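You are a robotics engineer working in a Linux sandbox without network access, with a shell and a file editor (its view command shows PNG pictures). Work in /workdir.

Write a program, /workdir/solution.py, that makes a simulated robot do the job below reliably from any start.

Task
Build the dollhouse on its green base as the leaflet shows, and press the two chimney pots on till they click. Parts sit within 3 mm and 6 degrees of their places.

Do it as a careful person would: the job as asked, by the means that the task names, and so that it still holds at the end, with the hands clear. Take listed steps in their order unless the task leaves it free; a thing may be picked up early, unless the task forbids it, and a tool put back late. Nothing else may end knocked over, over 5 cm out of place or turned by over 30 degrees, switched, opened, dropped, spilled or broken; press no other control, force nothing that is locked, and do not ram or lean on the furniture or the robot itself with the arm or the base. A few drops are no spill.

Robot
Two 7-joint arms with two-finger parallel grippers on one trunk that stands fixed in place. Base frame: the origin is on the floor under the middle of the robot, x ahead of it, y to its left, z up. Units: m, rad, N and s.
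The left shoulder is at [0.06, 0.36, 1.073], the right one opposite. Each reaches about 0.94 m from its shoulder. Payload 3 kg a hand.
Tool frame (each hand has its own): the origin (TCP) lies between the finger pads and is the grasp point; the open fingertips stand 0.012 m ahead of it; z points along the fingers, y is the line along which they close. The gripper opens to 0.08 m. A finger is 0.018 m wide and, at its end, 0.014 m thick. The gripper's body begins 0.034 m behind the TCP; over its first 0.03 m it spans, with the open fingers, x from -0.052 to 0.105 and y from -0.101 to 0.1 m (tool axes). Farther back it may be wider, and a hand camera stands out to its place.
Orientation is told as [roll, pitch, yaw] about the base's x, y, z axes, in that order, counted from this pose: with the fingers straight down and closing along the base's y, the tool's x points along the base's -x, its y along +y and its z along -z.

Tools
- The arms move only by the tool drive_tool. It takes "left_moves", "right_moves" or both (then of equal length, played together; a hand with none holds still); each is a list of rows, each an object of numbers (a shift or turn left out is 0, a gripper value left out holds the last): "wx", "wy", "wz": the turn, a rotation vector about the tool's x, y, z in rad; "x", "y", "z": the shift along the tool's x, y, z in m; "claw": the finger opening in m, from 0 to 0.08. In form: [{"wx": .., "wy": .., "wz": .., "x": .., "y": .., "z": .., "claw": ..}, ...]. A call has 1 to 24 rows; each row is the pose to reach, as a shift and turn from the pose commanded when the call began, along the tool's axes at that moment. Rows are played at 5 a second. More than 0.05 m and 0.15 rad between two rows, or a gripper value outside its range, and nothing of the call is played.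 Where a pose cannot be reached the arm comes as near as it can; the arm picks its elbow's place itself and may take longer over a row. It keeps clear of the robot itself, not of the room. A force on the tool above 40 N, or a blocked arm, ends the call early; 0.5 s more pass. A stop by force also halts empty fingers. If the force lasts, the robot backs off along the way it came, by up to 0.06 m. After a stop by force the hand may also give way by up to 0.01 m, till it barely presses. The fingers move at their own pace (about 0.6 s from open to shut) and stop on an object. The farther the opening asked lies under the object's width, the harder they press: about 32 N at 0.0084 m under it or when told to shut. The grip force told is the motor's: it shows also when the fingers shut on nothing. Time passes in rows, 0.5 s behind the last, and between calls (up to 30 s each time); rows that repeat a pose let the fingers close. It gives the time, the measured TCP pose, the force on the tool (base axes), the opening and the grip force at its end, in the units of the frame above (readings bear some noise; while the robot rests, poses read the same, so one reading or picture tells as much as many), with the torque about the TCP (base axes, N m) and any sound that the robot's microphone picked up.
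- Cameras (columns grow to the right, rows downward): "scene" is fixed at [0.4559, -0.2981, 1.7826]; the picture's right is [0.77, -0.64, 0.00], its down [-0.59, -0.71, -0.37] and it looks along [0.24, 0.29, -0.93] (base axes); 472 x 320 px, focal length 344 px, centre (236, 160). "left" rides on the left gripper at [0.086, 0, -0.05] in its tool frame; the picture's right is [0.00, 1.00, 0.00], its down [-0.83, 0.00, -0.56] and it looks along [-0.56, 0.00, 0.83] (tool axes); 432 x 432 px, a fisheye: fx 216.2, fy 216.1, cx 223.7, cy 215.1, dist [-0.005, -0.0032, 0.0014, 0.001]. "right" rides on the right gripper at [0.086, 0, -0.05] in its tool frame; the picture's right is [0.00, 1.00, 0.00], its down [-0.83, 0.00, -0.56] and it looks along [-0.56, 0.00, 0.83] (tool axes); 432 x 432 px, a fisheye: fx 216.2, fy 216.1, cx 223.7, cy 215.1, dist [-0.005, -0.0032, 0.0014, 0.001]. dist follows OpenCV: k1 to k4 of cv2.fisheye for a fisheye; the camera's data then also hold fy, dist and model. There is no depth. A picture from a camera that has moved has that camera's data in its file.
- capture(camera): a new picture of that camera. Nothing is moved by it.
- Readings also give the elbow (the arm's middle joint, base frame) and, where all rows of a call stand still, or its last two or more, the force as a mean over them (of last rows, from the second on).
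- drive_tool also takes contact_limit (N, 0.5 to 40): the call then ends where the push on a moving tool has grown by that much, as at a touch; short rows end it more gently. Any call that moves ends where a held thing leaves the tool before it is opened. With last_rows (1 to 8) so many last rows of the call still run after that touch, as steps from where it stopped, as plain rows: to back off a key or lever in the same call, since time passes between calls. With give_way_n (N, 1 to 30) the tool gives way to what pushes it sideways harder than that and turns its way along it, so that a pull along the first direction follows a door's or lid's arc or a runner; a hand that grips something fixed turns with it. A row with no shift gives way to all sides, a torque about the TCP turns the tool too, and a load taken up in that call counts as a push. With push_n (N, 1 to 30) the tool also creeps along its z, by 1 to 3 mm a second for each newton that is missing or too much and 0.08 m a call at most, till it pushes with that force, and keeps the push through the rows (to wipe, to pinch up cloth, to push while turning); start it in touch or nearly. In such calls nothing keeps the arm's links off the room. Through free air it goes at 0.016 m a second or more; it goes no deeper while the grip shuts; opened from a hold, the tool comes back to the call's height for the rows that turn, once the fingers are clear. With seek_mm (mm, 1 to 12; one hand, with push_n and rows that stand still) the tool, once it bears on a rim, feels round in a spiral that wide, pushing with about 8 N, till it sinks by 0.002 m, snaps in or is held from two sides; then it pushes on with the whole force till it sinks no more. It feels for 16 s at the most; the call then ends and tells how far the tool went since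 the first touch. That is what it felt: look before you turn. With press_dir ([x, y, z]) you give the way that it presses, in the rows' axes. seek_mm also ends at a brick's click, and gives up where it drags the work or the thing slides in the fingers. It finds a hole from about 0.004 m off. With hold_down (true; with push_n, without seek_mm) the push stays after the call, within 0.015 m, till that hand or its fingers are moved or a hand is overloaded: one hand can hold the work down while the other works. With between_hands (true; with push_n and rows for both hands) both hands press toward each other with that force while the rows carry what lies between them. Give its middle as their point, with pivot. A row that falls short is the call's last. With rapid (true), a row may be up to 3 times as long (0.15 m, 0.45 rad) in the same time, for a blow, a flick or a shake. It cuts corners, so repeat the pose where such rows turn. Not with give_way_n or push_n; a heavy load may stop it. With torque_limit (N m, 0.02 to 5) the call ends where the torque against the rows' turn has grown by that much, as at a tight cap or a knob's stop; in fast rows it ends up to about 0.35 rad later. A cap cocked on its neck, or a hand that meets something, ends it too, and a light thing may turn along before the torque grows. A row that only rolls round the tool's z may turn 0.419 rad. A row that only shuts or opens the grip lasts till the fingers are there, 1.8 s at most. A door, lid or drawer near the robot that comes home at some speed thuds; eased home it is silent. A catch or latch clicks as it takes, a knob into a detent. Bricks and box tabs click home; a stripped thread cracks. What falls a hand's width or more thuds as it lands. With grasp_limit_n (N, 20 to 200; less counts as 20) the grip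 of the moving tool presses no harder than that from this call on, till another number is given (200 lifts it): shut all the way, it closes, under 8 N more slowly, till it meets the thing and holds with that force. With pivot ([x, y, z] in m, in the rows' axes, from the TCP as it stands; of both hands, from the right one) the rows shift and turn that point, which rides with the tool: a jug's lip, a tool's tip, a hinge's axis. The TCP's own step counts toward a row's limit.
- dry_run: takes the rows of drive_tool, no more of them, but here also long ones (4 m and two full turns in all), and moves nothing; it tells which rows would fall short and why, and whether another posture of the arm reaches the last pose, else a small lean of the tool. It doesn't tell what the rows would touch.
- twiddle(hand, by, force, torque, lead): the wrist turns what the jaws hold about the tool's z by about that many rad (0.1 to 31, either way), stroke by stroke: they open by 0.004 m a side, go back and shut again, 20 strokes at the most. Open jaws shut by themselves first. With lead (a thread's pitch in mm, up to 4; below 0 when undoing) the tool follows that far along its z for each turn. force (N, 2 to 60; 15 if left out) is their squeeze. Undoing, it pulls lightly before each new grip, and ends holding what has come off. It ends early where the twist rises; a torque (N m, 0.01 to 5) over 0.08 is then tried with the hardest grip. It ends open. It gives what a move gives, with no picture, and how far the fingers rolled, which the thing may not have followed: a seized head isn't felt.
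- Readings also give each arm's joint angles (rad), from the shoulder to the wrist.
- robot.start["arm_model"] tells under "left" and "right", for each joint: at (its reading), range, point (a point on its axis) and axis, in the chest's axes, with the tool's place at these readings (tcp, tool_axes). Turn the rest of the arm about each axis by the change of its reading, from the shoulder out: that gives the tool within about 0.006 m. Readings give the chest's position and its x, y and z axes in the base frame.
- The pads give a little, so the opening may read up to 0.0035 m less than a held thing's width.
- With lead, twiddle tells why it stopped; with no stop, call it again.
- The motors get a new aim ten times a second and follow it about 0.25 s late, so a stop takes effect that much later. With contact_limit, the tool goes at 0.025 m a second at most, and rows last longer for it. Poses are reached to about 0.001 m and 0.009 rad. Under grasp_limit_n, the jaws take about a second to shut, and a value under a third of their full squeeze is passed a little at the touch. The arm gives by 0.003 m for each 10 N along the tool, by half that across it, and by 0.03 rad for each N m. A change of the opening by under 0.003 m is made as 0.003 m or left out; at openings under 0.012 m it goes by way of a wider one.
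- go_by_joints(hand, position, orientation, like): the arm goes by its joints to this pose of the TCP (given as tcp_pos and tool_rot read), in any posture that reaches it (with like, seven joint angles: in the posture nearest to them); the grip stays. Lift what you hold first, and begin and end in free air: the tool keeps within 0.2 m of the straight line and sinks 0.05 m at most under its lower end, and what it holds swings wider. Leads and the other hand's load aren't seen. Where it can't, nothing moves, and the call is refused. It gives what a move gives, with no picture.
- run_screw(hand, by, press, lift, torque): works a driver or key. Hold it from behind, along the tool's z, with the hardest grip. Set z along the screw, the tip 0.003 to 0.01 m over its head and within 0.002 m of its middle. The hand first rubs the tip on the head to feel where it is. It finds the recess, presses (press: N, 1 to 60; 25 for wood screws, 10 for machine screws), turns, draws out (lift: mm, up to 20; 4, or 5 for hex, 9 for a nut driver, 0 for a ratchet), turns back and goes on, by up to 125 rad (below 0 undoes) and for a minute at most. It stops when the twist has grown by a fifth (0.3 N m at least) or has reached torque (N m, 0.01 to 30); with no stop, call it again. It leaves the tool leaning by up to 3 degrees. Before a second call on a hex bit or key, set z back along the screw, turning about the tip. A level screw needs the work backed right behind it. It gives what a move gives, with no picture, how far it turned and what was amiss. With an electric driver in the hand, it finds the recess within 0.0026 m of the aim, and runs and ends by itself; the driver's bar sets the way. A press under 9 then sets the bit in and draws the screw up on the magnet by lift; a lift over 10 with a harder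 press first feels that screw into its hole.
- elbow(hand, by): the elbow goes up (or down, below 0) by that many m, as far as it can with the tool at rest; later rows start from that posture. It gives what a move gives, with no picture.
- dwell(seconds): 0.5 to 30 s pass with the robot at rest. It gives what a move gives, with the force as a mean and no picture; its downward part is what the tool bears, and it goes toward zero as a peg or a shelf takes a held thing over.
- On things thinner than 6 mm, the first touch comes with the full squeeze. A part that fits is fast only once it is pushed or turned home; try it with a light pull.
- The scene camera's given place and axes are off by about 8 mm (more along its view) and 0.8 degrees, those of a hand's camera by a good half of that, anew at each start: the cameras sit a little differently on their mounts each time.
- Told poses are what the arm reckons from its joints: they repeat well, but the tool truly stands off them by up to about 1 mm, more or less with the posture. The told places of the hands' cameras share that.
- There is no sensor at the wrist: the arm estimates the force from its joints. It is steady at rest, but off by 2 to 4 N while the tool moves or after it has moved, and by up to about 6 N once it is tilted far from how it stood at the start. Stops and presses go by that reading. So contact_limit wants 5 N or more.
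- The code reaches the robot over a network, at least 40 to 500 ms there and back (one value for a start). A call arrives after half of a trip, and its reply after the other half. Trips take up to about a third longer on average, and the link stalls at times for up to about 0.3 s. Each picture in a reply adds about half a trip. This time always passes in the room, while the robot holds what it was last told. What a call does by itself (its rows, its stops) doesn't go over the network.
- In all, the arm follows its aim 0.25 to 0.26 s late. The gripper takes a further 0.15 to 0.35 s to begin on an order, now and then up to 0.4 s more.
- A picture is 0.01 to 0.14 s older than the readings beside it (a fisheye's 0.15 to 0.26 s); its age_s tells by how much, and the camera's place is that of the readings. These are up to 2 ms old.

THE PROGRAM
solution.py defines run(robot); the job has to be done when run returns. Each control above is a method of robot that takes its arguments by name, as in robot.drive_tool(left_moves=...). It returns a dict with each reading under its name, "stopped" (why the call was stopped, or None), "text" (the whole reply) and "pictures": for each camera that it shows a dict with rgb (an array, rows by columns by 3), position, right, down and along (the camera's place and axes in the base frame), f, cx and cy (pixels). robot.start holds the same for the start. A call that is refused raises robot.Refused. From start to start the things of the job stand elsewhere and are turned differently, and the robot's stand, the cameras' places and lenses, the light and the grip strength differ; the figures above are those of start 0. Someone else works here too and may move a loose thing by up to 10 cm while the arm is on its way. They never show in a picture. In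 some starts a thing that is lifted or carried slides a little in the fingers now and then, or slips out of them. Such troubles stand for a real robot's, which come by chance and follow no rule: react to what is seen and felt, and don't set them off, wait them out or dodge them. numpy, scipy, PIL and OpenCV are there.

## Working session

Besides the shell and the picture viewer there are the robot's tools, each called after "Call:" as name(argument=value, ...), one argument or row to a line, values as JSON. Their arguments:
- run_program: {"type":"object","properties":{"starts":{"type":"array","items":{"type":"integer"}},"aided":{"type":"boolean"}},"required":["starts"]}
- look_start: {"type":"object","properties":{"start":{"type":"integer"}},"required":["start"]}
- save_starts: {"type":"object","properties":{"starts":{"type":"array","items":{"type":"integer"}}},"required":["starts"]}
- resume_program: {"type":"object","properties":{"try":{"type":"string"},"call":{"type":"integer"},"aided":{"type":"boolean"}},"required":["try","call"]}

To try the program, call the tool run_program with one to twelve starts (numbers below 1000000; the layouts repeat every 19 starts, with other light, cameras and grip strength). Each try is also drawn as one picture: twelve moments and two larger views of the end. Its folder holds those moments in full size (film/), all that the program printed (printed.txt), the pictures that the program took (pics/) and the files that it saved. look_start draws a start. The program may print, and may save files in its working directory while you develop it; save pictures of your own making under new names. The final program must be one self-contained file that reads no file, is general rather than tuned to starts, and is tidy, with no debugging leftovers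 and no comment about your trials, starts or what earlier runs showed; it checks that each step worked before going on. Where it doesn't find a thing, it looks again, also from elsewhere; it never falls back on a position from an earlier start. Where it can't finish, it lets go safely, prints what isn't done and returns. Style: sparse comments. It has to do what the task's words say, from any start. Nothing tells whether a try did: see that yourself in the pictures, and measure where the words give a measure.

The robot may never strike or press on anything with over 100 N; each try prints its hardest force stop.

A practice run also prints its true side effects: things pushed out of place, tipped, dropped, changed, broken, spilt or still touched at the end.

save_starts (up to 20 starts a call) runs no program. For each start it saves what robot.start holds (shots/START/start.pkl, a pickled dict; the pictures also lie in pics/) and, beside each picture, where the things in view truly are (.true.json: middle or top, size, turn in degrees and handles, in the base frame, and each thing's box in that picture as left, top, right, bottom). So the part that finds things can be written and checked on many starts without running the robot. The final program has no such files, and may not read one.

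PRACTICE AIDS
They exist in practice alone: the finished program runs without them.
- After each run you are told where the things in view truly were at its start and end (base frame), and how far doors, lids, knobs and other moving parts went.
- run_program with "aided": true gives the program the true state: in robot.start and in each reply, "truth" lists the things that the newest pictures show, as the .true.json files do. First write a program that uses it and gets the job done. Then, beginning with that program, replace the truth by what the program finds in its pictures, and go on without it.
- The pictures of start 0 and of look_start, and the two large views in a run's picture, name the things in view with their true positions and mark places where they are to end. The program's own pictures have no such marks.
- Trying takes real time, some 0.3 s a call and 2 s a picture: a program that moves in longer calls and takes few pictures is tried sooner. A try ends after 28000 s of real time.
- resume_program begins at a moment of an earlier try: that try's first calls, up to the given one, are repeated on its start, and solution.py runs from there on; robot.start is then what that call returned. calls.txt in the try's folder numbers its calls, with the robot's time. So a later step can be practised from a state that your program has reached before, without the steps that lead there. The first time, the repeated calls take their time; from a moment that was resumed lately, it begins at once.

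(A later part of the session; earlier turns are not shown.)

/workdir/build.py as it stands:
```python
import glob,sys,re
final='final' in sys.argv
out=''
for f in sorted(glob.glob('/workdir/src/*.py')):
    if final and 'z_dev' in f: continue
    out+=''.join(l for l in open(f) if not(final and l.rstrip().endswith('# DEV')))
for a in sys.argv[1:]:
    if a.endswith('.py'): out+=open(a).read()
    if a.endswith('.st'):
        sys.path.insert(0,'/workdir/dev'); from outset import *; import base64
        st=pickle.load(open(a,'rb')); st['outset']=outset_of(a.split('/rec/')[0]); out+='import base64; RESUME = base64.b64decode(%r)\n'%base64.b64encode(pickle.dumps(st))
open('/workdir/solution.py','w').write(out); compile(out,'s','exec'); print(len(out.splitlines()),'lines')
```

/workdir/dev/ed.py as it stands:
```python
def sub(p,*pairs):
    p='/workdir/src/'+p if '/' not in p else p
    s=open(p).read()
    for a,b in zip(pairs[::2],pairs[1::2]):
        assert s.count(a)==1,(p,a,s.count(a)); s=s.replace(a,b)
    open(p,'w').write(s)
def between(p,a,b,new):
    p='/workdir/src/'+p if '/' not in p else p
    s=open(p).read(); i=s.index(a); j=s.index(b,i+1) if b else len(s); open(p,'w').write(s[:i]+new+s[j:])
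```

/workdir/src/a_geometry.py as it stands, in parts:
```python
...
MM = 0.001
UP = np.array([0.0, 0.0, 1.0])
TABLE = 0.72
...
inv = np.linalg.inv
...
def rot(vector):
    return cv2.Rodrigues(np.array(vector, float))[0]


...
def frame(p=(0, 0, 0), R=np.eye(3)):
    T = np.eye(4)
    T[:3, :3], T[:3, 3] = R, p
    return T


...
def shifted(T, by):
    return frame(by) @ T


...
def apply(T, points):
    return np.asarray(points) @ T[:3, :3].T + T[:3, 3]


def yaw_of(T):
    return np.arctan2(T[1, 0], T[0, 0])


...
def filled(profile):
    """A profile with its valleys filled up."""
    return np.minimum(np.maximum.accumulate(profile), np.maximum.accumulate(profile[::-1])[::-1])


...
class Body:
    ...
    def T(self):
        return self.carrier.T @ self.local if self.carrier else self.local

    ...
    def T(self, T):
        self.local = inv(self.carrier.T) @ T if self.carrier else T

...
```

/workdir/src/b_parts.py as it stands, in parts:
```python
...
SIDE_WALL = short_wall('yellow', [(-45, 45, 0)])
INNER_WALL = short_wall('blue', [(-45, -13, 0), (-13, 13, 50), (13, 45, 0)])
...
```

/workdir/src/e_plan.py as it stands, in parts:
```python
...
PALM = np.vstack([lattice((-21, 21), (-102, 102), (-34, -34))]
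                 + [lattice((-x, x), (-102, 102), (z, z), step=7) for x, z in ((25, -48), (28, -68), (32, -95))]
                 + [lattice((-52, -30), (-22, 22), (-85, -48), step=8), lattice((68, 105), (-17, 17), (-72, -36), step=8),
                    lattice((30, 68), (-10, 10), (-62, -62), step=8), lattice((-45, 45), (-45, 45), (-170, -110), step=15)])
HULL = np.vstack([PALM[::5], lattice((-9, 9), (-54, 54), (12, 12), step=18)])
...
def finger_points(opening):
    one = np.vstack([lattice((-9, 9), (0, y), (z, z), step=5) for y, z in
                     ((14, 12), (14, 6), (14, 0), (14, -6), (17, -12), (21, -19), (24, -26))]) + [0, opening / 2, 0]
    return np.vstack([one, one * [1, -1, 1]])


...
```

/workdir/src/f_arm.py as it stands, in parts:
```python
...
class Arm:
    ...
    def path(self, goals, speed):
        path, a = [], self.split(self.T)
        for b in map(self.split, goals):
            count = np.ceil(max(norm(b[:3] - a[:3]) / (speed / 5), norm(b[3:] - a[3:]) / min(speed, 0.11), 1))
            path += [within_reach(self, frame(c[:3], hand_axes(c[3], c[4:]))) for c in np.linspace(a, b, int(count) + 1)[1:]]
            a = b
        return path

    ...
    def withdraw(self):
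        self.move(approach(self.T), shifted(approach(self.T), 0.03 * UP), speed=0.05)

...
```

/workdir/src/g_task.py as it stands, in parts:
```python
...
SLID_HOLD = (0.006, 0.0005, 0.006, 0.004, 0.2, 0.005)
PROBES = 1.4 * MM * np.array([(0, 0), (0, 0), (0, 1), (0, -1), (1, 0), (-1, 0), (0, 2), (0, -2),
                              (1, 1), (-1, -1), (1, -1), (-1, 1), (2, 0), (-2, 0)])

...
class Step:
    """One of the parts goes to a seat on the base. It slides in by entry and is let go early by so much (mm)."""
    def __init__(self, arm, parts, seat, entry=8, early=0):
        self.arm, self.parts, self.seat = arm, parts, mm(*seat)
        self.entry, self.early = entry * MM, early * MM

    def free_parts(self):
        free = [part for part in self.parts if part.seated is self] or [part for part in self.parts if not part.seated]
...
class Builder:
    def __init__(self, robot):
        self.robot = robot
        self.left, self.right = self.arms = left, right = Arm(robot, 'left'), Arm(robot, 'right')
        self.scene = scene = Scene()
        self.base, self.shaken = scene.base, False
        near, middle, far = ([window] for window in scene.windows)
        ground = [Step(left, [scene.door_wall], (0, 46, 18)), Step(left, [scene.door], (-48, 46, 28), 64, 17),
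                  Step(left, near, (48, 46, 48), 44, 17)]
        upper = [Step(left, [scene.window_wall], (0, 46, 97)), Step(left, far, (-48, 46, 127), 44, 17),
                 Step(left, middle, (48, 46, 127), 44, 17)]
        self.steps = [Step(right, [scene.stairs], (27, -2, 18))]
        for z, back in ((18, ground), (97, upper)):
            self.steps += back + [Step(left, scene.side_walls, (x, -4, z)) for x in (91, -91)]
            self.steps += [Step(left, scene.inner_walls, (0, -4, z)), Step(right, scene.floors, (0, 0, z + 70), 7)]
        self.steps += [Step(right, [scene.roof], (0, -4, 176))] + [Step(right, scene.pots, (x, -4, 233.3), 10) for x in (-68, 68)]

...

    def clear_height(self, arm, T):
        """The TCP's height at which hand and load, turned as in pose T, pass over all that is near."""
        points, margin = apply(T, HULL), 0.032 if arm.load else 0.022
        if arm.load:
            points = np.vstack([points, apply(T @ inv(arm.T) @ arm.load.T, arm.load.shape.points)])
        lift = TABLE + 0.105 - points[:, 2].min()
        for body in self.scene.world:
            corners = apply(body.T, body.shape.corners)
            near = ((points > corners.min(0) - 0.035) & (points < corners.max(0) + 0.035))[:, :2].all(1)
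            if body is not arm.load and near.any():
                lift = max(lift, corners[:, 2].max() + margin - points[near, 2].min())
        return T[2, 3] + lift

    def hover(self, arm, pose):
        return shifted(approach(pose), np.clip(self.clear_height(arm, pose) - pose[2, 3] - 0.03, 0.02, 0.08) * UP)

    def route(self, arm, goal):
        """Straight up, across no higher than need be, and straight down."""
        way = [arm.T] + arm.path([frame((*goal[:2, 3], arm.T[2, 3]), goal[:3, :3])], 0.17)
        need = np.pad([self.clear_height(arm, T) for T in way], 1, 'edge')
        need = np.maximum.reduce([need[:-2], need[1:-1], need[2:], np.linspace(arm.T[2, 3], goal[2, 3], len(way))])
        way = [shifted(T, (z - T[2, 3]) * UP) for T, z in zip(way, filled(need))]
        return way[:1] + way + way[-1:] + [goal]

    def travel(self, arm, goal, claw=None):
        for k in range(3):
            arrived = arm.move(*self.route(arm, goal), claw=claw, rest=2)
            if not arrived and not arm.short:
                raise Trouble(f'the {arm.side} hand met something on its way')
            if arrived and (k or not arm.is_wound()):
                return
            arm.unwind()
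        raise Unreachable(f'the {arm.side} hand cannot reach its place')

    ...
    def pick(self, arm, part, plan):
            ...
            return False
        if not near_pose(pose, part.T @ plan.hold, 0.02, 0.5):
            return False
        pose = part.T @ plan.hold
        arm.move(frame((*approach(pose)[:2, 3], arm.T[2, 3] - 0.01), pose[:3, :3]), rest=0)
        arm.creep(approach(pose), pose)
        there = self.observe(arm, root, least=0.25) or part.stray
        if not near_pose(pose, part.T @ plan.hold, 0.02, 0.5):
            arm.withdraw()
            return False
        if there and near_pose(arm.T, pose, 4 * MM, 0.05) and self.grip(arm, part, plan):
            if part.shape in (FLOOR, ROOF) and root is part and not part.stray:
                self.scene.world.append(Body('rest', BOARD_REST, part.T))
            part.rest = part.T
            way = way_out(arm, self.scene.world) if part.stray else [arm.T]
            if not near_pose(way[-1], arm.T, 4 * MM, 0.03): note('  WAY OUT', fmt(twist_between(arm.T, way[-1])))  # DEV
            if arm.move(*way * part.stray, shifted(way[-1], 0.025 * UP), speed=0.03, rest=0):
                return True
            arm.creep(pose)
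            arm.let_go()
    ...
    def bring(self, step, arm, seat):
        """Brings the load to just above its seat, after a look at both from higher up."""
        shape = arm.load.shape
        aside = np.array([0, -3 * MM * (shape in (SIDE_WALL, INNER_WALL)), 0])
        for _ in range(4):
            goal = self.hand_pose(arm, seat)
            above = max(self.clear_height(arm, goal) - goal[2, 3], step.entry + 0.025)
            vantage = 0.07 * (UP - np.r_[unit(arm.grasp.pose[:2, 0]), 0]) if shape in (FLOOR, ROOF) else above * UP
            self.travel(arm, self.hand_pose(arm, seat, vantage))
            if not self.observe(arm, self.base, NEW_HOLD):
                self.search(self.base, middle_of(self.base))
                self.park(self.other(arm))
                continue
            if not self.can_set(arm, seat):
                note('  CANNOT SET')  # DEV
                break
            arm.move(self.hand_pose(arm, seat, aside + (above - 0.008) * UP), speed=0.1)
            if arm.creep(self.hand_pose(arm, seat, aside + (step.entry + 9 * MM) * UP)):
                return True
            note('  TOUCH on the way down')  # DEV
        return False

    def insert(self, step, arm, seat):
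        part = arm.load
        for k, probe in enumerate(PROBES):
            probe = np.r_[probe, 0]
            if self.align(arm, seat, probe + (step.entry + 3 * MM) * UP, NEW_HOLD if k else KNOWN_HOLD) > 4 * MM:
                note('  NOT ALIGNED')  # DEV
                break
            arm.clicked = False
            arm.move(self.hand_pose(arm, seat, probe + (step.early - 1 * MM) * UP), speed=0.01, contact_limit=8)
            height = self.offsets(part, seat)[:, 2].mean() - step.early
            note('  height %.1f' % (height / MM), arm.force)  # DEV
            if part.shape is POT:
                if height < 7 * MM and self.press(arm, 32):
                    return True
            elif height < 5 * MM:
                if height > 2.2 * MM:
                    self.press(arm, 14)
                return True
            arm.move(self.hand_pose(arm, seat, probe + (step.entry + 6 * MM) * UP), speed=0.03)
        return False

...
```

```bash
cd /workdir; for r in runs/0[12]*_start* runs/034*; do [ -f $r/log.txt ] && grep -H -E '^DROP|DROP ' $r/log.txt | head -3; done | cut -c1-170 | tail -60; ls dev; cat src/z_dev.py
```

```text
runs/026_start705/log.txt:  713 c236 v69 DROP 20 inner wall hand [0.651 0.253 0.82 ] rest [0.658 0.255 0.769]
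runs/026_start705/log.txt:  980 c345 v104 DROP 14 window hand [0.774 0.206 0.945] rest [0.77  0.274 0.746]
runs/026_start706/log.txt:  295 c144 v47 DROP 16 side wall hand [ 0.723 -0.07   0.907] rest [0.669 0.15  0.768]
runs/026_start706/log.txt:  514 c228 v70 DROP 20 inner wall hand [0.739 0.019 0.915] rest [0.661 0.186 0.768]
runs/026_start706/log.txt:  878 c388 v117 DROP 18 side wall hand [0.636 0.258 0.912] rest [0.644 0.26  0.768]
runs/026_start707/log.txt:  298 c140 v45 DROP 16 side wall hand [ 0.751 -0.069  0.908] rest [0.632 0.202 0.769]
runs/026_start707/log.txt:  400 c180 v57 DROP 17 side wall hand [0.768 0.112 0.909] rest [0.636 0.278 0.769]
runs/026_start707/log.txt:  709 c332 v104 DROP 21 inner wall hand [0.632 0.354 0.894] rest [0.639 0.353 0.768]
runs/026_start708/log.txt:  198 c85 v27 DROP 12 door hand [0.846 0.06  0.909] rest [0.818 0.376 0.756]
runs/026_start708/log.txt:  417 c171 v52 DROP 16 side wall hand [0.619 0.198 0.82 ] rest [0.642 0.191 0.769]
runs/026_start708/log.txt:  465 c188 v58 DROP 16 side wall hand [0.658 0.187 0.815] rest [0.643 0.191 0.769]
runs/026_start709/log.txt:  287 c142 v46 DROP 17 side wall hand [0.673 0.215 0.913] rest [0.636 0.253 0.769]
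runs/026_start709/log.txt: 1138 c344 v106 DROP 20 inner wall hand [0.574 0.223 0.894] rest [0.589 0.221 0.769]
runs/026_start709/log.txt: 1563 c570 v178 DROP 7 chimney pot hand [ 0.749 -0.444  0.817] rest [ 0.749 -0.444  0.732]
runs/026_start710/log.txt:  200 c89 v31 DROP 12 door hand [0.797 0.296 0.888] rest [0.784 0.394 0.755]
runs/026_start710/log.txt:  384 c162 v53 DROP 16 side wall hand [ 0.736 -0.028  0.914] rest [0.676 0.225 0.768]
runs/026_start710/log.txt: 1074 c447 v151 DROP 20 inner wall hand [0.746 0.06  0.916] rest [0.666 0.26  0.768]
runs/026_start711/log.txt:  205 c79 v26 DROP 12 door hand [0.822 0.102 0.911] rest [0.775 0.411 0.756]
runs/026_start711/log.txt:  333 c131 v44 DROP 16 side wall hand [ 0.766 -0.043  0.916] rest [0.623 0.156 0.769]
runs/026_start711/log.txt:  668 c283 v90 DROP 18 side wall hand [0.73  0.044 0.997] rest [0.624 0.271 0.769]
runs/028_start800/log.txt:  574 c287 v90 DROP 21 inner wall hand [0.659 0.261 0.907] rest [0.63  0.365 0.77 ]
runs/029_start900/log.txt:  292 c141 v46 DROP 17 side wall hand [0.735 0.17  0.916] rest [0.656 0.296 0.768]
runs/029_start901/log.txt:  171 c66 v23 DROP 10 door wall hand [0.842 0.31  0.894] rest [0.84  0.31  0.768]
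runs/029_start901/log.txt:  588 c239 v76 DROP 2 floor hand [0.727 0.075 0.877] rest [0.651 0.004 0.742]
runs/029_start901/log.txt:  743 c290 v92 DROP 11 window wall hand [0.866 0.204 0.918] rest [0.89  0.311 0.768]
runs/029_start902/log.txt:  470 c169 v55 DROP 12 door hand [0.796 0.399 0.888] rest [0.796 0.399 0.755]
runs/029_start902/log.txt:  578 c209 v67 DROP 13 window hand [ 0.822 -0.022  0.881] rest [0.756 0.2   0.745]
runs/029_start902/log.txt:  860 c309 v99 DROP 17 side wall hand [0.623 0.316 0.882] rest [0.63  0.316 0.768]
runs/029_start903/log.txt:  266 c117 v37 DROP 16 side wall hand [0.65  0.126 0.913] rest [0.62  0.212 0.769]
runs/029_start903/log.txt:  756 c331 v100 DROP 19 side wall hand [0.613 0.4   0.882] rest [0.621 0.401 0.769]
runs/029_start903/log.txt:  984 c435 v133 DROP 7 chimney pot hand [ 0.75  -0.309  0.844] rest [ 0.75  -0.31   0.732]
runs/029_start904/log.txt:  201 c84 v28 DROP 12 door hand [0.787 0.261 0.888] rest [0.758 0.391 0.755]
runs/029_start904/log.txt:  369 c150 v49 DROP 16 side wall hand [0.652 0.224 0.881] rest [0.66  0.226 0.768]
runs/029_start904/log.txt:  626 c261 v82 DROP 11 window wall hand [0.871 0.289 0.91 ] rest [0.87  0.289 0.768]
runs/029_start905/log.txt:  213 c91 v31 DROP 12 door hand [0.796 0.225 0.889] rest [0.753 0.382 0.755]
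runs/029_start905/log.txt:  530 c242 v80 DROP 1 floor hand [ 0.754 -0.002  0.852] rest [0.663 0.007 0.742]
runs/029_start905/log.txt:  939 c429 v138 DROP 3 roof hand [ 0.706 -0.034  0.991] rest [ 0.659 -0.281  0.771]
runs/029_start906/log.txt:  536 c257 v82 DROP 14 window hand [ 0.819 -0.026  0.969] rest [0.802 0.25  0.745]
runs/029_start907/log.txt:  112 c41 v15 DROP 9 staircase hand [ 0.856 -0.437  0.858] rest [ 0.859 -0.437  0.764]
runs/029_start907/log.txt:  646 c203 v63 DROP 10 door wall hand [0.854 0.282 0.88 ] rest [0.853 0.281 0.769]
runs/029_start907/log.txt: 1257 c514 v158 DROP 7 chimney pot hand [ 0.771 -0.304  0.845] rest [ 0.766 -0.435  0.732]
runs/029_start908/log.txt:  125 c41 v15 DROP 9 staircase hand [ 0.828 -0.051  0.882] rest [ 0.863 -0.42   0.764]
runs/029_start908/log.txt:  334 c107 v36 DROP 13 window hand [0.737 0.092 0.859] rest [0.795 0.202 0.746]
runs/029_start908/log.txt:  755 c237 v74 DROP 12 door hand [0.804 0.092 0.902] rest [0.804 0.406 0.756]
runs/029_start909/log.txt:  357 c157 v53 DROP 16 side wall hand [0.615 0.197 0.88 ] rest [0.647 0.198 0.768]
runs/029_start909/log.txt:  828 c352 v115 DROP 19 side wall hand [0.639 0.388 0.881] rest [0.647 0.387 0.768]
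runs/029_start910/log.txt:  114 c41 v15 DROP 9 staircase hand [ 0.837 -0.126  0.883] rest [ 0.841 -0.425  0.763]
runs/029_start910/log.txt:  186 c59 v21 DROP 9 staircase hand [ 0.819 -0.14   0.852] rest [ 0.819 -0.166  0.759]
runs/029_start910/log.txt:  505 c175 v55 DROP 13 window hand [0.794 0.14  0.89 ] rest [0.777 0.198 0.744]
runs/029_start911/log.txt:  112 c40 v15 DROP 9 staircase hand [ 0.838 -0.045  0.875] rest [ 0.835 -0.46   0.764]
runs/029_start911/log.txt:  363 c123 v39 DROP 13 window hand [0.765 0.057 0.791] rest [0.823 0.167 0.745]
runs/029_start911/log.txt:  675 c235 v72 DROP 12 door hand [0.832 0.057 0.908] rest [0.765 0.364 0.756]
runs/034_start1100/log.txt:  600 c271 v84 DROP 19 side wall hand [0.628 0.418 0.906] rest [0.644 0.417 0.768]
runs/034_start1101/log.txt:  190 c82 v28 DROP 10 door wall hand [0.857 0.286 0.907] rest [0.855 0.285 0.769]
runs/034_start1101/log.txt: 1037 c474 v150 DROP 3 roof hand [0.783 0.01  0.989] rest [ 0.644 -0.264  0.772]
runs/034_start1103/log.txt:  348 c121 v41 DROP 13 window hand [0.768 0.167 0.79 ] rest [0.769 0.167 0.745]
runs/034_start1103/log.txt:  995 c360 v112 DROP 19 side wall hand [0.602 0.429 0.902] rest [0.618 0.429 0.769]
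runs/034_start1107/log.txt:  898 c440 v142 DROP 8 chimney pot hand [ 0.764 -0.097  1.016] rest [ 0.67  -0.434  0.732]
runs/034_start1109/log.txt:  122 c45 v16 DROP 9 staircase hand [ 0.828 -0.032  0.872] rest [ 0.856 -0.4    0.764]
runs/034_start1110/log.txt:  338 c159 v51 DROP 20 inner wall hand [0.676 0.126 0.91 ] rest [0.624 0.191 0.768]
ba.py
bak1
bak2
bak3
bak4
bak5
bak6
bak7
bench.py
bias.py
bias0.npy
bias1.npy
bind.py
brief.sh
bshow.py
bsum.py
col.py
col2.py
core0.py
dbg.py
doors.py
dragt.py
drops.py
ed.py
f1.txt
f2.txt
feas.py
feas2.py
fin.py
flat_t.py
gr.py
held.py
inject.py
kin.py
l1.txt
l2.txt
l3.py
l4.py
l5.py
lab.pk
lab.py
lab2.py
lay.py
leaf.py
lean.py
lean2.py
lib.py
lint.py
look.py
m1.py
m2.py
m3.py
m4.py
m5.py
m6.py
m7.py
meas.py
mem.py
ms.py
nom.py
o1.txt
o2.txt
odd.sh
outset.py
pl.py
plan_t.py
rec.py
roofs.pk
show.py
sl.py
sl2.py
smoke.py
story.sh
stray.py
sv.py
t1.py
t2.py
t3.py
t4.py
t608.py
t_arm.py
t_roof.py
test_drops.py
test_stuck.py
tr.py
vis.py
why.py
wo.py
import os, pickle, time
DEV = dict(t=0, calls=0, n=0, log=None, truth=None, cpu=time.process_time(), txt=[])
def fmt(tw): return '[%.1f %.1f %.1f|%.0f %.0f %.0f]' % tuple(np.array(tw) * 1e3)
def note(*a):
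    if DEV['log'] is None: DEV['log'] = open('log.txt' if DEV.get('live') else os.devnull, 'w')
    print('%5.0f c%d v%d' % (DEV['t'], DEV['calls'], DEV['n'] - 1), *a, file=DEV['log'], flush=True)
    if not DEV.get('live') and not DEV.get('quiet'): print(*a)
def trace(arm, reply):
    DEV['live'] = True
    if reply is not arm.robot.start: DEV['calls'] += 1
    DEV['t'] = reply.get('t', DEV['t'])
    if reply.get('pictures'): DEV['pic'] = reply['pictures'].get(arm.side); DEV['truth'] = reply.get('truth')
    if reply.get('stopped'): note('  STOP', str(reply['stopped']).replace('the force on the tool changed by as much as was asked','touch').split('; the commanded')[0][:150], arm.force)
    if not reply.get('pictures'):
        for l in arm.text.split('\n'):
            if 'out of reach' in l: note('  SHORT', l.replace('out of reach, approached as far as the arm can', '')[:170])
        if abs(arm.joints[4]) > 1.6 and abs(arm.joints[4] - DEV.get('j5', 0)) > 0.2: note('  JOINTS', arm.side, arm.joints); DEV['j5'] = arm.joints[4]
    for line in arm.text.split('\n'):
        if reply is not arm.robot.start and not line.startswith(('t:', 'left', 'right', 'chest', 'stopped', 'camera')) and line.strip() and not reply.get('pictures'): note('  TEXT', line[:160])
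def _state(b):
    S = b.scene; al = S.loose + S.riders
    return dict(bodies=[(x.local.copy(), x.carrier.carrier.side if x.carrier in (b.left.hold, b.right.hold) else al.index(x.carrier) if x.carrier else None) for x in al],
                world=[al.index(x) for x in S.world if x in al], seated=[bool(x.seated) for x in al], stray=[x.stray for x in al], steps=len(b.steps), calls=DEV['calls'],
                arms={a.side: (a.mount_error.copy(), a.tint.copy(), a.T.copy(), a.width, a.hold.local.copy()) for a in (b.left, b.right)})
def _restore(b, st):
    S = b.scene; al = S.loose + S.riders
    for x, (local, c) in zip(al, st['bodies']):
        x.local, x.carrier = local.copy(), None if c is None else getattr(b, c).hold if isinstance(c, str) else al[c]
    for k, x in enumerate(al): x.seated = st['seated'][k] if 'seated' in st else x.carrier is b.base
    for k, x in enumerate(al): x.stray = st['stray'][k] if 'stray' in st else False
    for x in al:
        if x.seated: x.seated = min((s for s in b.steps if x in s.parts), key=lambda s: norm((b.base.T @ s.seat - x.T)[:3, 3]))
    S.world = [al[k] for k in st['world']]; b.steps = b.steps[len(b.steps) - st['steps']:]
    for a in (b.left, b.right): a.mount_error, a.tint = st['arms'][a.side][:2]; a.hold.local = st['arms'][a.side][4]
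def _outset(b, pics, st):
    c = Builder(b.robot); _restore(c, st)
    views = [View(dict(p, rgb=cv2.imdecode(p['rgb'], 1)), getattr(b, side)) for side, p in pics]
    for v in views: v.hand = Body('hand', hand_shape(0.08), v.told @ inv(MOUNT))
    b.scene.outset = Outset(views, c.scene.world)
    for x, y in zip(b.scene.loose, c.scene.loose):
        if x.shape in (FLOOR, ROOF) and (x.carrier or x.stray): b.scene.world.append(Body('rest', BOARD_REST, y.T))
def record(label, view, b):
    if not DEV.get('live'): return
    os.makedirs('rec', exist_ok=True)
    if label.startswith('post'):
        pickle.dump(_state(b), open('rec/%03d.post' % (DEV['n'] - 1), 'wb')); return
    pickle.dump(dict(label=label, pic=DEV['pic'], side=view.arm.side, state=_state(b), truth=DEV['truth']), open('rec/%03d.pk' % DEV['n'], 'wb')); DEV['n'] += 1
def checkpoint(b, part=None, spot=None):
    st = _state(b); name = 'step%02d' % (18 - len(b.steps))
    if part: st['lost'] = ((b.scene.loose + b.scene.riders).index(part), spot); name = 'drop%03d' % DEV['calls']
    else: note('#### step', 18 - len(b.steps), 'cpu %.0f' % (time.process_time() - DEV['cpu']))
    pickle.dump(st, open('rec/%s.st' % name, 'wb'))
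def resume(b):
    os.makedirs('rec', exist_ok=True)
    if RESUME and b.left.robot.start.get('t', 0) > 1:
        st = pickle.loads(RESUME); _restore(b, st); DEV['calls'] = st['calls']; _outset(b, *st['outset'])
        b.right.easy_joints = [0.276, -0.171, 0.098, 2.344, 0.021, 0.969, 0.36]; b.left.easy_joints = [0.162, 0.031, 0.094, 2.269, -0.005, 0.841, 0.258]
        if 'lost' in st: part = (b.scene.loose + b.scene.riders)[st['lost'][0]]; part.rest = part.T; b.search(part, st['lost'][1]); a = b.steps[0].arm; a.grasp = grasps_for(part.shape)[5]; b.fell_home(b.steps[0], a, part) and b.steps.pop(0)
        return True
RESUME = TEST = None
```

```bash
cd /workdir; cat dev/nom.py dev/rec.py; cat src/a_geometry.py | sed -n 1,199p
```

```text
"""nominal plans on the surveyed layouts"""
from rec import *
lib.DEV['quiet']=True
for f in sorted(glob.glob('/workdir/runs/%s*/rec/step00.st'%sys.argv[1])):
    b=Builder(FR()); lib._restore(b,pickle.load(open(f,'rb'))); W=b.scene.world; out=[]; t=time.time()
    for k,step in enumerate(list(b.steps)):
        arm,part,plan=b.choose(step)
        if plan is NO_PLAN: out.append(part.name[:4]+' NONE')
        elif part.shape in (STAIRS,DOOR_WALL,WINDOW_WALL,SIDE_WALL,INNER_WALL):
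            g=[hand_gap(arm,T,plan.grasp.opening,part,W)*1e3 for T in (part.T@plan.hold,b.goal_of(step)@plan.grasp.pose)]
            out.append('%s z%.0f L%.0f c%.1f g%.0f/%.0f'%(part.name[:2],plan.hold[2,3]*1e3,np.degrees(np.arccos(-plan.hold[2,2])),plan.cost,*g))
        part.carrier,part.local,part.seated=b.base,step.seat,step
        if k==0: b.base.T=plan_site(b.left,b.right,b.base,[x for x in W if x is not part])[-1]
    print(f.split('/')[3][-3:],' | '.join(out),'%.0fs'%(time.time()-t),flush=True)
from lib import *
class FR:
    def __init__(s): s.start={k+'_'+n:v for k in('left','right') for n,v in dict(tcp_pos=[0,0,0],tool_rot=[0,0,0],contact_force=[0,0,0],width=0,**{'joint angles':[0]*7}).items()}
trace=lambda *a:None
import lib; lib.trace=trace
def load(run,n,post=True):
    run=run if '/' in run else '/workdir/runs/'+run
    d=pickle.load(open('%s/rec/%03d.pk'%(run,n),'rb')); st=d['state']; f='%s/rec/%03d.post'%(run,n)
    if post and os.path.exists(f): st=pickle.load(open(f,'rb'))
    b=Builder(FR()); lib._restore(b,st)
    for a in (b.left,b.right):
        a.T,a.width=st['arms'][a.side][2:4]; a.load=next((x for x in b.scene.world if x.carrier is a.hold),None)
    arm=getattr(b,d['side']); v=View(d['pic'],arm,arm.body()); v.name='%d %s'%(n,d['label']); v.truth=d['truth']
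    return b,arm,v
def edges_of(b,v,bodies=None):
    E=[e for e in (Edges(v,x,b.scene.world) for x in bodies or b.scene.world if x.shape.solids[0].colour!='brown') if len(e.local)]
    for e in E: e.scan(4)
    return E
if __name__=='__main__':
    run=sys.argv[1]; ims=[]; s=2; crop=(0,0,432,380); raw=False
    for a in sys.argv[2:]:
        if a[0]=='s': s=int(a[1:])
        elif a[0]=='c': crop=eval(a[1:])
        elif a=='raw': raw=not raw
        else:
            b,arm,v=load(run,int(a)); ims.append(draw(v,[] if raw else edges_of(b,v),s,crop))
    save('/workdir/v/a.png',tile(ims,min(len(ims),max(1,1800//ims[0].shape[1]))))
"""Builds the dollhouse from the leaflet with two arms and their hand cameras."""
import collections
import contextlib
import functools
import itertools

import cv2
import numpy as np
from scipy.spatial import ConvexHull, cKDTree
from scipy.spatial.transform import Rotation

MM = 0.001
UP = np.array([0.0, 0.0, 1.0])
TABLE = 0.72
FAINT_GROOVE = 0.12
SEATED = (0.002, 0.002, 0.002, 0.02, 0.02, 0.02)
RANDOM = np.random.default_rng(0)
inv = np.linalg.inv
norm = np.linalg.norm


# ---------------------------------------------------------------- geometry

def rot(vector):
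    return cv2.Rodrigues(np.array(vector, float))[0]


def rotvec(R):
    return Rotation.from_matrix(R).as_rotvec()


def frame(p=(0, 0, 0), R=np.eye(3)):
    T = np.eye(4)
    T[:3, :3], T[:3, 3] = R, p
    return T


def flat(x, y, z, yaw=0.0):
    return frame((x, y, z), rot(yaw * UP))


def twisted(T, twist):
    return T @ frame(twist[:3], rot(twist[3:]))


def twist_between(A, B):
    D = inv(A) @ B
    return np.r_[D[:3, 3], rotvec(D[:3, :3])]


def shifted(T, by):
    return frame(by) @ T


def near_pose(A, B, shift, turn):
    twist = twist_between(A, B)
    return norm(twist[:3]) < shift and norm(twist[3:]) < turn


def apply(T, points):
    return np.asarray(points) @ T[:3, :3].T + T[:3, 3]


def yaw_of(T):
    return np.arctan2(T[1, 0], T[0, 0])


def wrap(angle):
    return (angle + np.pi) % (2 * np.pi) - np.pi


def unit(v):
    return v / np.maximum(norm(v, axis=-1, keepdims=True), 1e-12)


def filled(profile):
    """A profile with its valleys filled up."""
    return np.minimum(np.maximum.accumulate(profile), np.maximum.accumulate(profile[::-1])[::-1])


def lattice(*spans, step=6):
    """Points that fill a box given in mm."""
    axes = [np.linspace(low, high, int(np.ceil(abs(high - low) / step)) + 1) for low, high in spans]
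    return np.array(list(itertools.product(*axes))) * MM


class Solid:
    """A convex piece of one colour, from corners in mm."""

    def __init__(self, colour, corners):
        self.colour, self.corners = colour, np.array(corners, float) * MM
        faces = ConvexHull(self.corners).equations
        self.planes = faces[np.unique(faces.round(6) + 0.0, axis=0, return_index=True)[1]]

    def edges(self, spacing=2.5 * MM):
        on = abs(self.corners @ self.planes[:, :3].T + self.planes[:, 3]) < 1e-7
        for i, j in itertools.combinations(range(len(self.planes)), 2):
            ends = self.corners[on[:, i] & on[:, j]]
            if len(ends) == 2:
                n = max(1, int(norm(ends[1] - ends[0]) / spacing))
                for k in (np.arange(n) + 0.5) / n:
                    yield np.r_[ends[0] + k * (ends[1] - ends[0]), unit(ends[1] - ends[0]),
                                self.planes[i, :3], self.planes[j, :3]]


def box(colour, xs, ys, zs):
    return Solid(colour, list(itertools.product(xs, ys, zs)))


def lathe(colour, x, y, profile, sides=12):
    turns = 2 * np.pi * np.arange(sides) / sides
    return Solid(colour, [(x + r * np.cos(t), y + r * np.sin(t), z) for r, z in profile for t in turns])


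class Shape:
    """Solids and round holes (x, y, z of the rim, radius; mm), with points along their edges."""

    def __init__(self, solids, holes=()):
        self.solids = solids
        self.colours = np.array([COLOUR[s.colour] for s in solids])
        self.planes = np.vstack([s.planes for s in solids])
        self.first = np.cumsum([0] + [len(s.planes) for s in solids[:-1]])
        self.corners = np.vstack([s.corners for s in solids])
        self.low, self.high = self.corners.min(0), self.corners.max(0)
        self.middle = (self.low + self.high) / 2
        self.radius = norm(self.corners - self.middle, axis=1).max()
        rows = [np.r_[e, k, 0] for k, s in enumerate(solids) for e in s.edges()]
        for (x, y, z, r), t in itertools.product(np.array(holes) * MM, np.arange(8) * np.pi / 4):
            out = np.array([np.cos(t), np.sin(t), 0])
            point = np.array([x, y, z]) + r * out
            owner = self.depths(point[None] - 1e-4 * UP)[0].argmin()
            rows.append(np.r_[point, np.cross(UP, out), UP, -out, owner, 1])
        rows = np.array(rows)
        self.points, self.tangents, self.face_a, self.face_b = np.split(rows[:, :12], 4, axis=1)
        self.owner, self.is_hole = rows[:, 12].astype(int), rows[:, 13] > 0

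    def core(self):
        cloud = RANDOM.uniform(self.low, self.high, (2000, 3))
        return cloud[self.distance(cloud) < 0][:200]

    def depths(self, points):
        return np.maximum.reduceat(points @ self.planes[:, :3].T + self.planes[:, 3], self.first, axis=1)

    def distance(self, points):
        return self.depths(points).min(1)

    def cast(self, origin, rays):
        """Range, solid and face normal of the first hit of each ray."""
        slope = rays @ self.planes[:, :3].T
        slope[slope == 0] = 1e-12
        t = -(self.planes[:, :3] @ origin + self.planes[:, 3]) / slope
        entries = np.where(slope < 0, t, -np.inf)
        enter = np.maximum.reduceat(entries, self.first, axis=1)
        leave = np.minimum.reduceat(np.where(slope > 0, t, np.inf), self.first, axis=1)
        enter = np.where((enter < leave) & (enter > 0), enter, np.inf)
        reach = enter.min(1)
        return reach, enter.argmin(1), self.planes[(entries == reach[:, None]).argmax(1), :3]


class Body:
    """A shape at a pose, which is relative to the carrier if it has one."""

    def __init__(self, name, shape, local=np.eye(4), carrier=None):
        self.name, self.shape, self.local, self.carrier = name, shape, local, carrier
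        self.seated, self.stray, self.lean, self.rest, self.spread = None, False, 0, None, SEATED
        self.failed_holds, self.drags, self.grooves = [], 0, np.full(4, FAINT_GROOVE)

    @property
    def T(self):
        return self.carrier.T @ self.local if self.carrier else self.local

    @T.setter
    def T(self, T):
        self.local = inv(self.carrier.T) @ T if self.carrier else T

    def hand_to(self, carrier):
        T, self.carrier = self.T, carrier
        self.T = T

    def set_loose(self):
        self.hand_to(None)
        self.stray = True

    def rides_on(self, other):
        return self is other or (isinstance(self.carrier, Body) and self.carrier.rides_on(other))

    def distance(self, points):
        return self.shape.distance(apply(inv(self.T), points))


def root_of(body):
    return root_of(body.carrier) if isinstance(body.carrier, Body) else body


def middle_of(body):
    return apply(body.T, body.shape.middle)
```

```bash
cd /workdir; ls runs/034_start1100 runs/034_start1100/film | head -40; cat dev/ed.py; sed -n 300,325p src/g_task.py
```

```text
runs/034_start1100:
calls.txt
film
film.png
log.txt
pics
printed.txt
rec
solution.py

runs/034_start1100/film:
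00_0s.png
01_28s.png
02_57s.png
03_117s.png
04_155s.png
05_199s.png
06_260s.png
07_330s.png
08_413s.png
09_542s.png
10_704s.png
11_848s.png
def sub(p,*pairs):
    p='/workdir/src/'+p if '/' not in p else p
    s=open(p).read()
    for a,b in zip(pairs[::2],pairs[1::2]):
        assert s.count(a)==1,(p,a,s.count(a)); s=s.replace(a,b)
    open(p,'w').write(s)
def between(p,a,b,new):
    p='/workdir/src/'+p if '/' not in p else p
    s=open(p).read(); i=s.index(a); j=s.index(b,i+1) if b else len(s); open(p,'w').write(s[:i]+new+s[j:])

    def look_around(self, spot, offsets):
        """Pictures of a spot from above, set off along and across the nearer free arm."""
        arm = min(self.arms, key=lambda a: norm(spot - a.shoulder) + bool(a.load))
        self.park(self.other(arm))
        out, views = unit((spot - arm.shoulder) * [1, 1, 0]), []
        for along, across in offsets:
            goal = outlook(arm, spot, spot + along * out + across * np.cross(UP, out) + 0.22 * UP)
            with contextlib.suppress(Unreachable):
                self.travel(arm, shifted(goal, max(self.clear_height(arm, goal) - goal[2, 3], 0) * UP), 0.08)
            views.append(arm.look())
            record('around', views[-1], self)  # DEV
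        return views

    def search(self, body, spot):
        """Looks for a thing that has been moved or has fallen: about the spot, to its sides and about the spot again."""
        views = []
        sides = [np.array([np.mean(WORK_AREA[0]), np.clip(spot[1] + s * 0.24, -0.5, 0.4), TABLE + 0.05]) for s in SIDES]
        for k, centre in enumerate([spot, spot, *sides, spot]):
            views = views * (k == 1) + self.look_around(centre, AROUND[k == 1])
            area = [(v - 0.22, v + 0.22) for v in centre[:2]]
            if not (body.stray or body.carrier) and self.scene.find(body, views, area, least=0.55):
                note('  found', body.name, 'moved by', np.round((body.T[:2, 3] - spot[:2]) / MM))  # DEV
                return
            if body.shape in PINCHES and self.locate(body, views, centre, 0.58 if k < 4 else 0.48):
                return
```

View /workdir/start0/pics/000_scene.png

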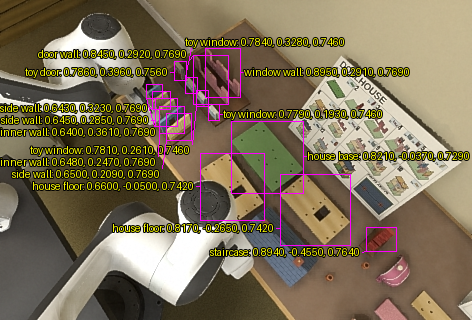

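```bash
cd /workdir/dev; cp -r ../src bak8; python - <<'E'
from ed import *
sub('g_task.py',
"""PROBES = 1.4 * MM * np.array([(0, 0), (0, 0), (0, 1), (0, -1), (1, 0), (-1, 0), (0, 2), (0, -2),
                              (1, 1), (-1, -1), (1, -1), (-1, 1), (2, 0), (-2, 0)])""",
"""PROBES = 1.3 * MM * np.array([(0, 0), (0, -1), (0, 0), (0, 1), (0, -2), (1, 0), (-1, 0), (-1, -1),
                              (1, -1), (1, 1), (-1, 1), (0, 2), (2, 0), (-2, 0)])""",
"""        self.entry, self.early = entry * MM, early * MM
""",
"""        self.entry, self.early = entry * MM, early * MM
        self.shy = np.array([0, -0.6 * MM * (parts[0].shape in (SIDE_WALL, INNER_WALL)), 0])  # off the back wall
""",
"""            self.steps += back + [Step(left, scene.side_walls, (x, -4, z)) for x in (91, -91)]
            self.steps += [Step(left, scene.inner_walls, (0, -4, z)), Step(right, scene.floors, (0, 0, z + 70), 7)]
""",
"""            self.steps += back + [Step(left, scene.side_walls if x else scene.inner_walls, (x, -4, z)) for x in (91, 0, -91)]
            self.steps.append(Step(right, scene.floors, (0, 0, z + 70), 7))
""",
"""        shape = arm.load.shape
        aside = np.array([0, -3 * MM * (shape in (SIDE_WALL, INNER_WALL)), 0])
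""",
"""        shape, aside = arm.load.shape, 5 * step.shy
""",
"probe = np.r_[probe, 0]", "probe = np.r_[probe, 0] + step.shy",
"""        arm.withdraw()
        lost = part if there or part.stray else root
""",
"""        arm.withdraw()
        part.failed_holds += [plan.hold] * bool(there and not part.stray)
        lost = part if there or part.stray else root
""")
between('g_task.py','    def clear_height','    def hover','''    def clear_height(self, arm, T):
        """The TCP's height at which hand and load, turned as in pose T, pass over all that is near."""
        points, least, margin = HULL, 0.105, 0.022
        if arm.load:
            load = apply(inv(arm.T) @ arm.load.T, arm.load.shape.points)
            points, least, margin = np.vstack([PALM[::5], finger_points(arm.width), load]), 0.05, 0.032
        points = apply(T, points)
        lift = TABLE + least - points[:, 2].min()
        for body in self.scene.world:
            axes = rot(yaw_of(body.T) * UP)
            corners, turned = apply(body.T, body.shape.corners) @ axes, points @ axes
            near = ((turned > corners.min(0) - 0.035) & (turned < corners.max(0) + 0.035))[:, :2].all(1)
            if body is not arm.load and near.any():
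                lift = max(lift, corners[:, 2].max() + margin - points[near, 2].min())
        return T[2, 3] + lift

''')
between('g_task.py','    def route','    def travel','''    def route(self, arm, goal):
        """Straight up, across no higher than need be, and straight down. A load is carried low for as long as can be."""
        way = [arm.T] + arm.path([frame((*goal[:2, 3], arm.T[2, 3]), goal[:3, :3])], 0.17)
        need = np.pad([self.clear_height(arm, T) for T in way[bool(arm.load):]], (1 + bool(arm.load), 1), 'edge')
        slope = np.linspace(arm.T[2, 3], min(goal[2, 3], arm.T[2, 3] if arm.load else np.inf), len(way))
        heights = filled(np.maximum.reduce([need[:-2], need[1:-1], need[2:], slope]))
        way = [shifted(T, (z - T[2, 3]) * UP) for T, z in zip(way, heights)]
        return way[:1] + way + way[-1:] + [goal]

''')
E
cd ..; python build.py; cat dev/lib.py | head -30; cd dev; python nom.py 034 | cut -c1-420
```

```text
2269 lines
import pickle,glob,os,sys,time
_src=''.join(open(f).read() for f in sorted(glob.glob('/workdir/src/*.py')))
exec(compile(_src,'src','exec'))
np.set_printoptions(precision=2,suppress=True,linewidth=170)
class FA:
    def __init__(s): s.mount_error=np.zeros(6); s.tint=np.zeros(3)
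FINGERS=lambda w: Shape([Solid('other',[(x,s*(w/2+y),z) for x in(-11,11) for y,z in((-1,14),(16,14),(27,-25),(27,-36),(-1,-36))]) for s in(-1,1)])
def loadv(f,arm):
    d=pickle.load(open(f,'rb')); v=View(d['pic'],arm); v.name=os.path.basename(f)[:-4]; v.truth=d.get('truth')
    v.hand=Body('hand',FINGERS(d.get('w',0.08)*1e3),v.told@inv(MOUNT)); return v
def save(p,im): cv2.imwrite(p,np.ascontiguousarray(im[:,:,::-1]))
def tile(ims,cols):
    h=max(i.shape[0] for i in ims); w=max(i.shape[1] for i in ims)
    M=np.zeros((h*((len(ims)+cols-1)//cols),w*cols,3),np.uint8)
    for k,i in enumerate(ims): M[k//cols*h:k//cols*h+i.shape[0],k%cols*w:k%cols*w+i.shape[1]]=i
    return M
def draw(v,edges,s=2,crop=None,found=False):
    im=cv2.resize(v.rgb.astype(np.uint8),None,fx=s,fy=s,interpolation=cv2.INTER_CUBIC)
    for e in edges:
        if e.view is not v: continue
        px,gap,b=e.match(0.8)
        for p,g,bb,a in zip(px,gap,b,e.across):
            q=((p+0.5)*s-0.5)*16
            cv2.circle(im,tuple(int(x) for x in q.round()),12,(0,255,255) if bb>0.5 else (255,0,255),-1,cv2.LINE_AA,4)
    if crop is not None: im=im[max(0,crop[1])*s:crop[3]*s,max(0,crop[0])*s:crop[2]*s]
    im=im.copy(); cv2.putText(im,getattr(v,'name',''),(3,14),0,0.5,(255,255,0)); return im
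def around(v,body,pad=12):
    p=v.project(apply(body.T,body.shape.corners)); return [int(x) for x in np.r_[p.min(0)-pad,p.max(0)+pad]]
def ortho(v,o,ex,ey,w,h,res=0.0002,grid=0.01):
    a,b=np.meshgrid((np.arange(int(round(w/res)))+.5)*res,(np.arange(int(round(h/res)))+.5)*res)
100 st z38 L20 c0.7 g17/24 | do z60 L25 c2.9 g26/4 | si z61 L15 c3.6 g6/26 | in z56 L0 c1.6 g5/11 | si z56 L0 c1.2 g5/11 | wi z55 L25 c0.9 g28/28 | si z61 L15 c3.7 g6/28 | in z56 L0 c1.7 g5/11 | si z56 L5 c1.0 g28/11 4s
101 st z38 L30 c1.1 g23/23 | do z60 L25 c4.0 g26/4 | wind NONE | si z61 L15 c5.0 g6/26 | in z56 L5 c1.7 g4/5 | si z56 L0 c1.1 g5/11 | wi z55 L30 c1.5 g28/28 | si z61 L15 c4.7 g6/28 | in z56 L5 c2.1 g4/12 | si z56 L5 c1.1 g28/11 3s
102 st z38 L35 c1.8 g23/23 | do z60 L25 c3.5 g26/4 | si z61 L15 c2.9 g6/26 | in z56 L5 c1.6 g4/5 | si z56 L0 c1.2 g5/11 | wi z55 L25 c1.0 g28/28 | si z61 L15 c3.2 g6/28 | in z56 L0 c1.6 g5/11 | si z56 L5 c0.4 g28/11 4s
103 st z38 L35 c1.9 g23/23 | do z55 L15 c1.2 g27/5 | si z61 L10 c1.8 g6/22 | in z56 L0 c1.4 g5/5 | si z56 L0 c1.2 g5/11 | wi z55 L20 c0.5 g28/28 | si z56 L5 c2.0 g4/26 | in z56 L0 c1.2 g5/11 | si z56 L5 c0.7 g28/11 3s
104 st z38 L25 c0.8 g23/23 | do z55 L15 c0.8 g27/5 | si z61 L15 c1.5 g6/23 | in z56 L0 c1.4 g5/5 | si z56 L0 c1.1 g5/11 | wi z55 L20 c0.5 g28/28 | si z56 L0 c1.4 g5/20 | in z56 L0 c1.1 g5/11 | si z56 L5 c0.4 g28/11 3s
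105 st z38 L15 c0.5 g24/24 | do z55 L15 c0.8 g27/5 | si z61 L15 c1.5 g6/23 | in z56 L0 c1.4 g5/5 | si z56 L0 c1.1 g5/11 | wi z55 L25 c1.0 g28/28 | si z61 L10 c1.5 g6/28 | in z56 L0 c1.1 g5/11 | si z56 L5 c0.4 g28/11 3s
106 st z30 L50 c12.9 g15/11 | do z60 L20 c2.2 g28/6 | wind NONE | si z61 L15 c2.4 g6/23 | in z56 L0 c1.4 g5/5 | si z56 L0 c1.1 g5/11 | wi z55 L25 c1.0 g28/28 | si z56 L5 c2.7 g4/26 | in z56 L0 c1.3 g5/11 | si z56 L5 c0.8 g28/11 3s
107 st z38 L25 c0.8 g16/23 | do z60 L25 c4.3 g26/4 | si z61 L15 c3.9 g6/26 | in z56 L5 c1.9 g4/5 | si z56 L0 c1.7 g5/11 | wi z55 L40 c4.3 g22/28 | si z61 L15 c3.7 g6/28 | in z61 L10 c2.5 g6/16 | si z56 L10 c1.5 g28/12 4s
108 st z32 L25 c1.5 g17/17 | do z60 L20 c2.6 g28/6 | si z61 L15 c1.9 g6/23 | in z56 L0 c1.5 g5/5 | si z56 L0 c1.2 g5/11 | wi z55 L25 c0.9 g28/28 | si z61 L10 c2.0 g6/28 | in z56 L0 c1.2 g5/11 | si z56 L5 c0.4 g28/11 3s
109 st z38 L25 c1.0 g22/23 | do z60 L20 c1.8 g28/6 | si z61 L15 c1.5 g6/23 | in z56 L0 c1.4 g5/5 | si z56 L0 c1.2 g5/11 | wi z55 L25 c1.1 g28/28 | si z61 L10 c1.5 g6/28 | in z56 L0 c1.2 g5/11 | si z56 L5 c0.4 g28/11 3s
110 st z38 L25 c0.9 g13/23 | do z60 L20 c1.8 g28/6 | si z61 L15 c2.7 g6/24 | in z56 L0 c1.4 g5/5 | si z56 L0 c1.1 g5/11 | wi z55 L20 c0.7 g28/28 | si z61 L15 c3.0 g6/28 | in z56 L0 c1.2 g5/11 | si z56 L5 c0.4 g28/11 4s
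111 st z32 L40 c3.4 g17/17 | do z60 L20 c2.4 g28/6 | si z61 L15 c2.7 g6/23 | in z56 L0 c1.4 g5/5 | si z56 L0 c1.2 g5/11 | wi z55 L20 c1.1 g28/28 | si z61 L10 c2.9 g6/28 | in z56 L0 c1.7 g5/11 | si z56 L5 c1.2 g28/11 4s
```

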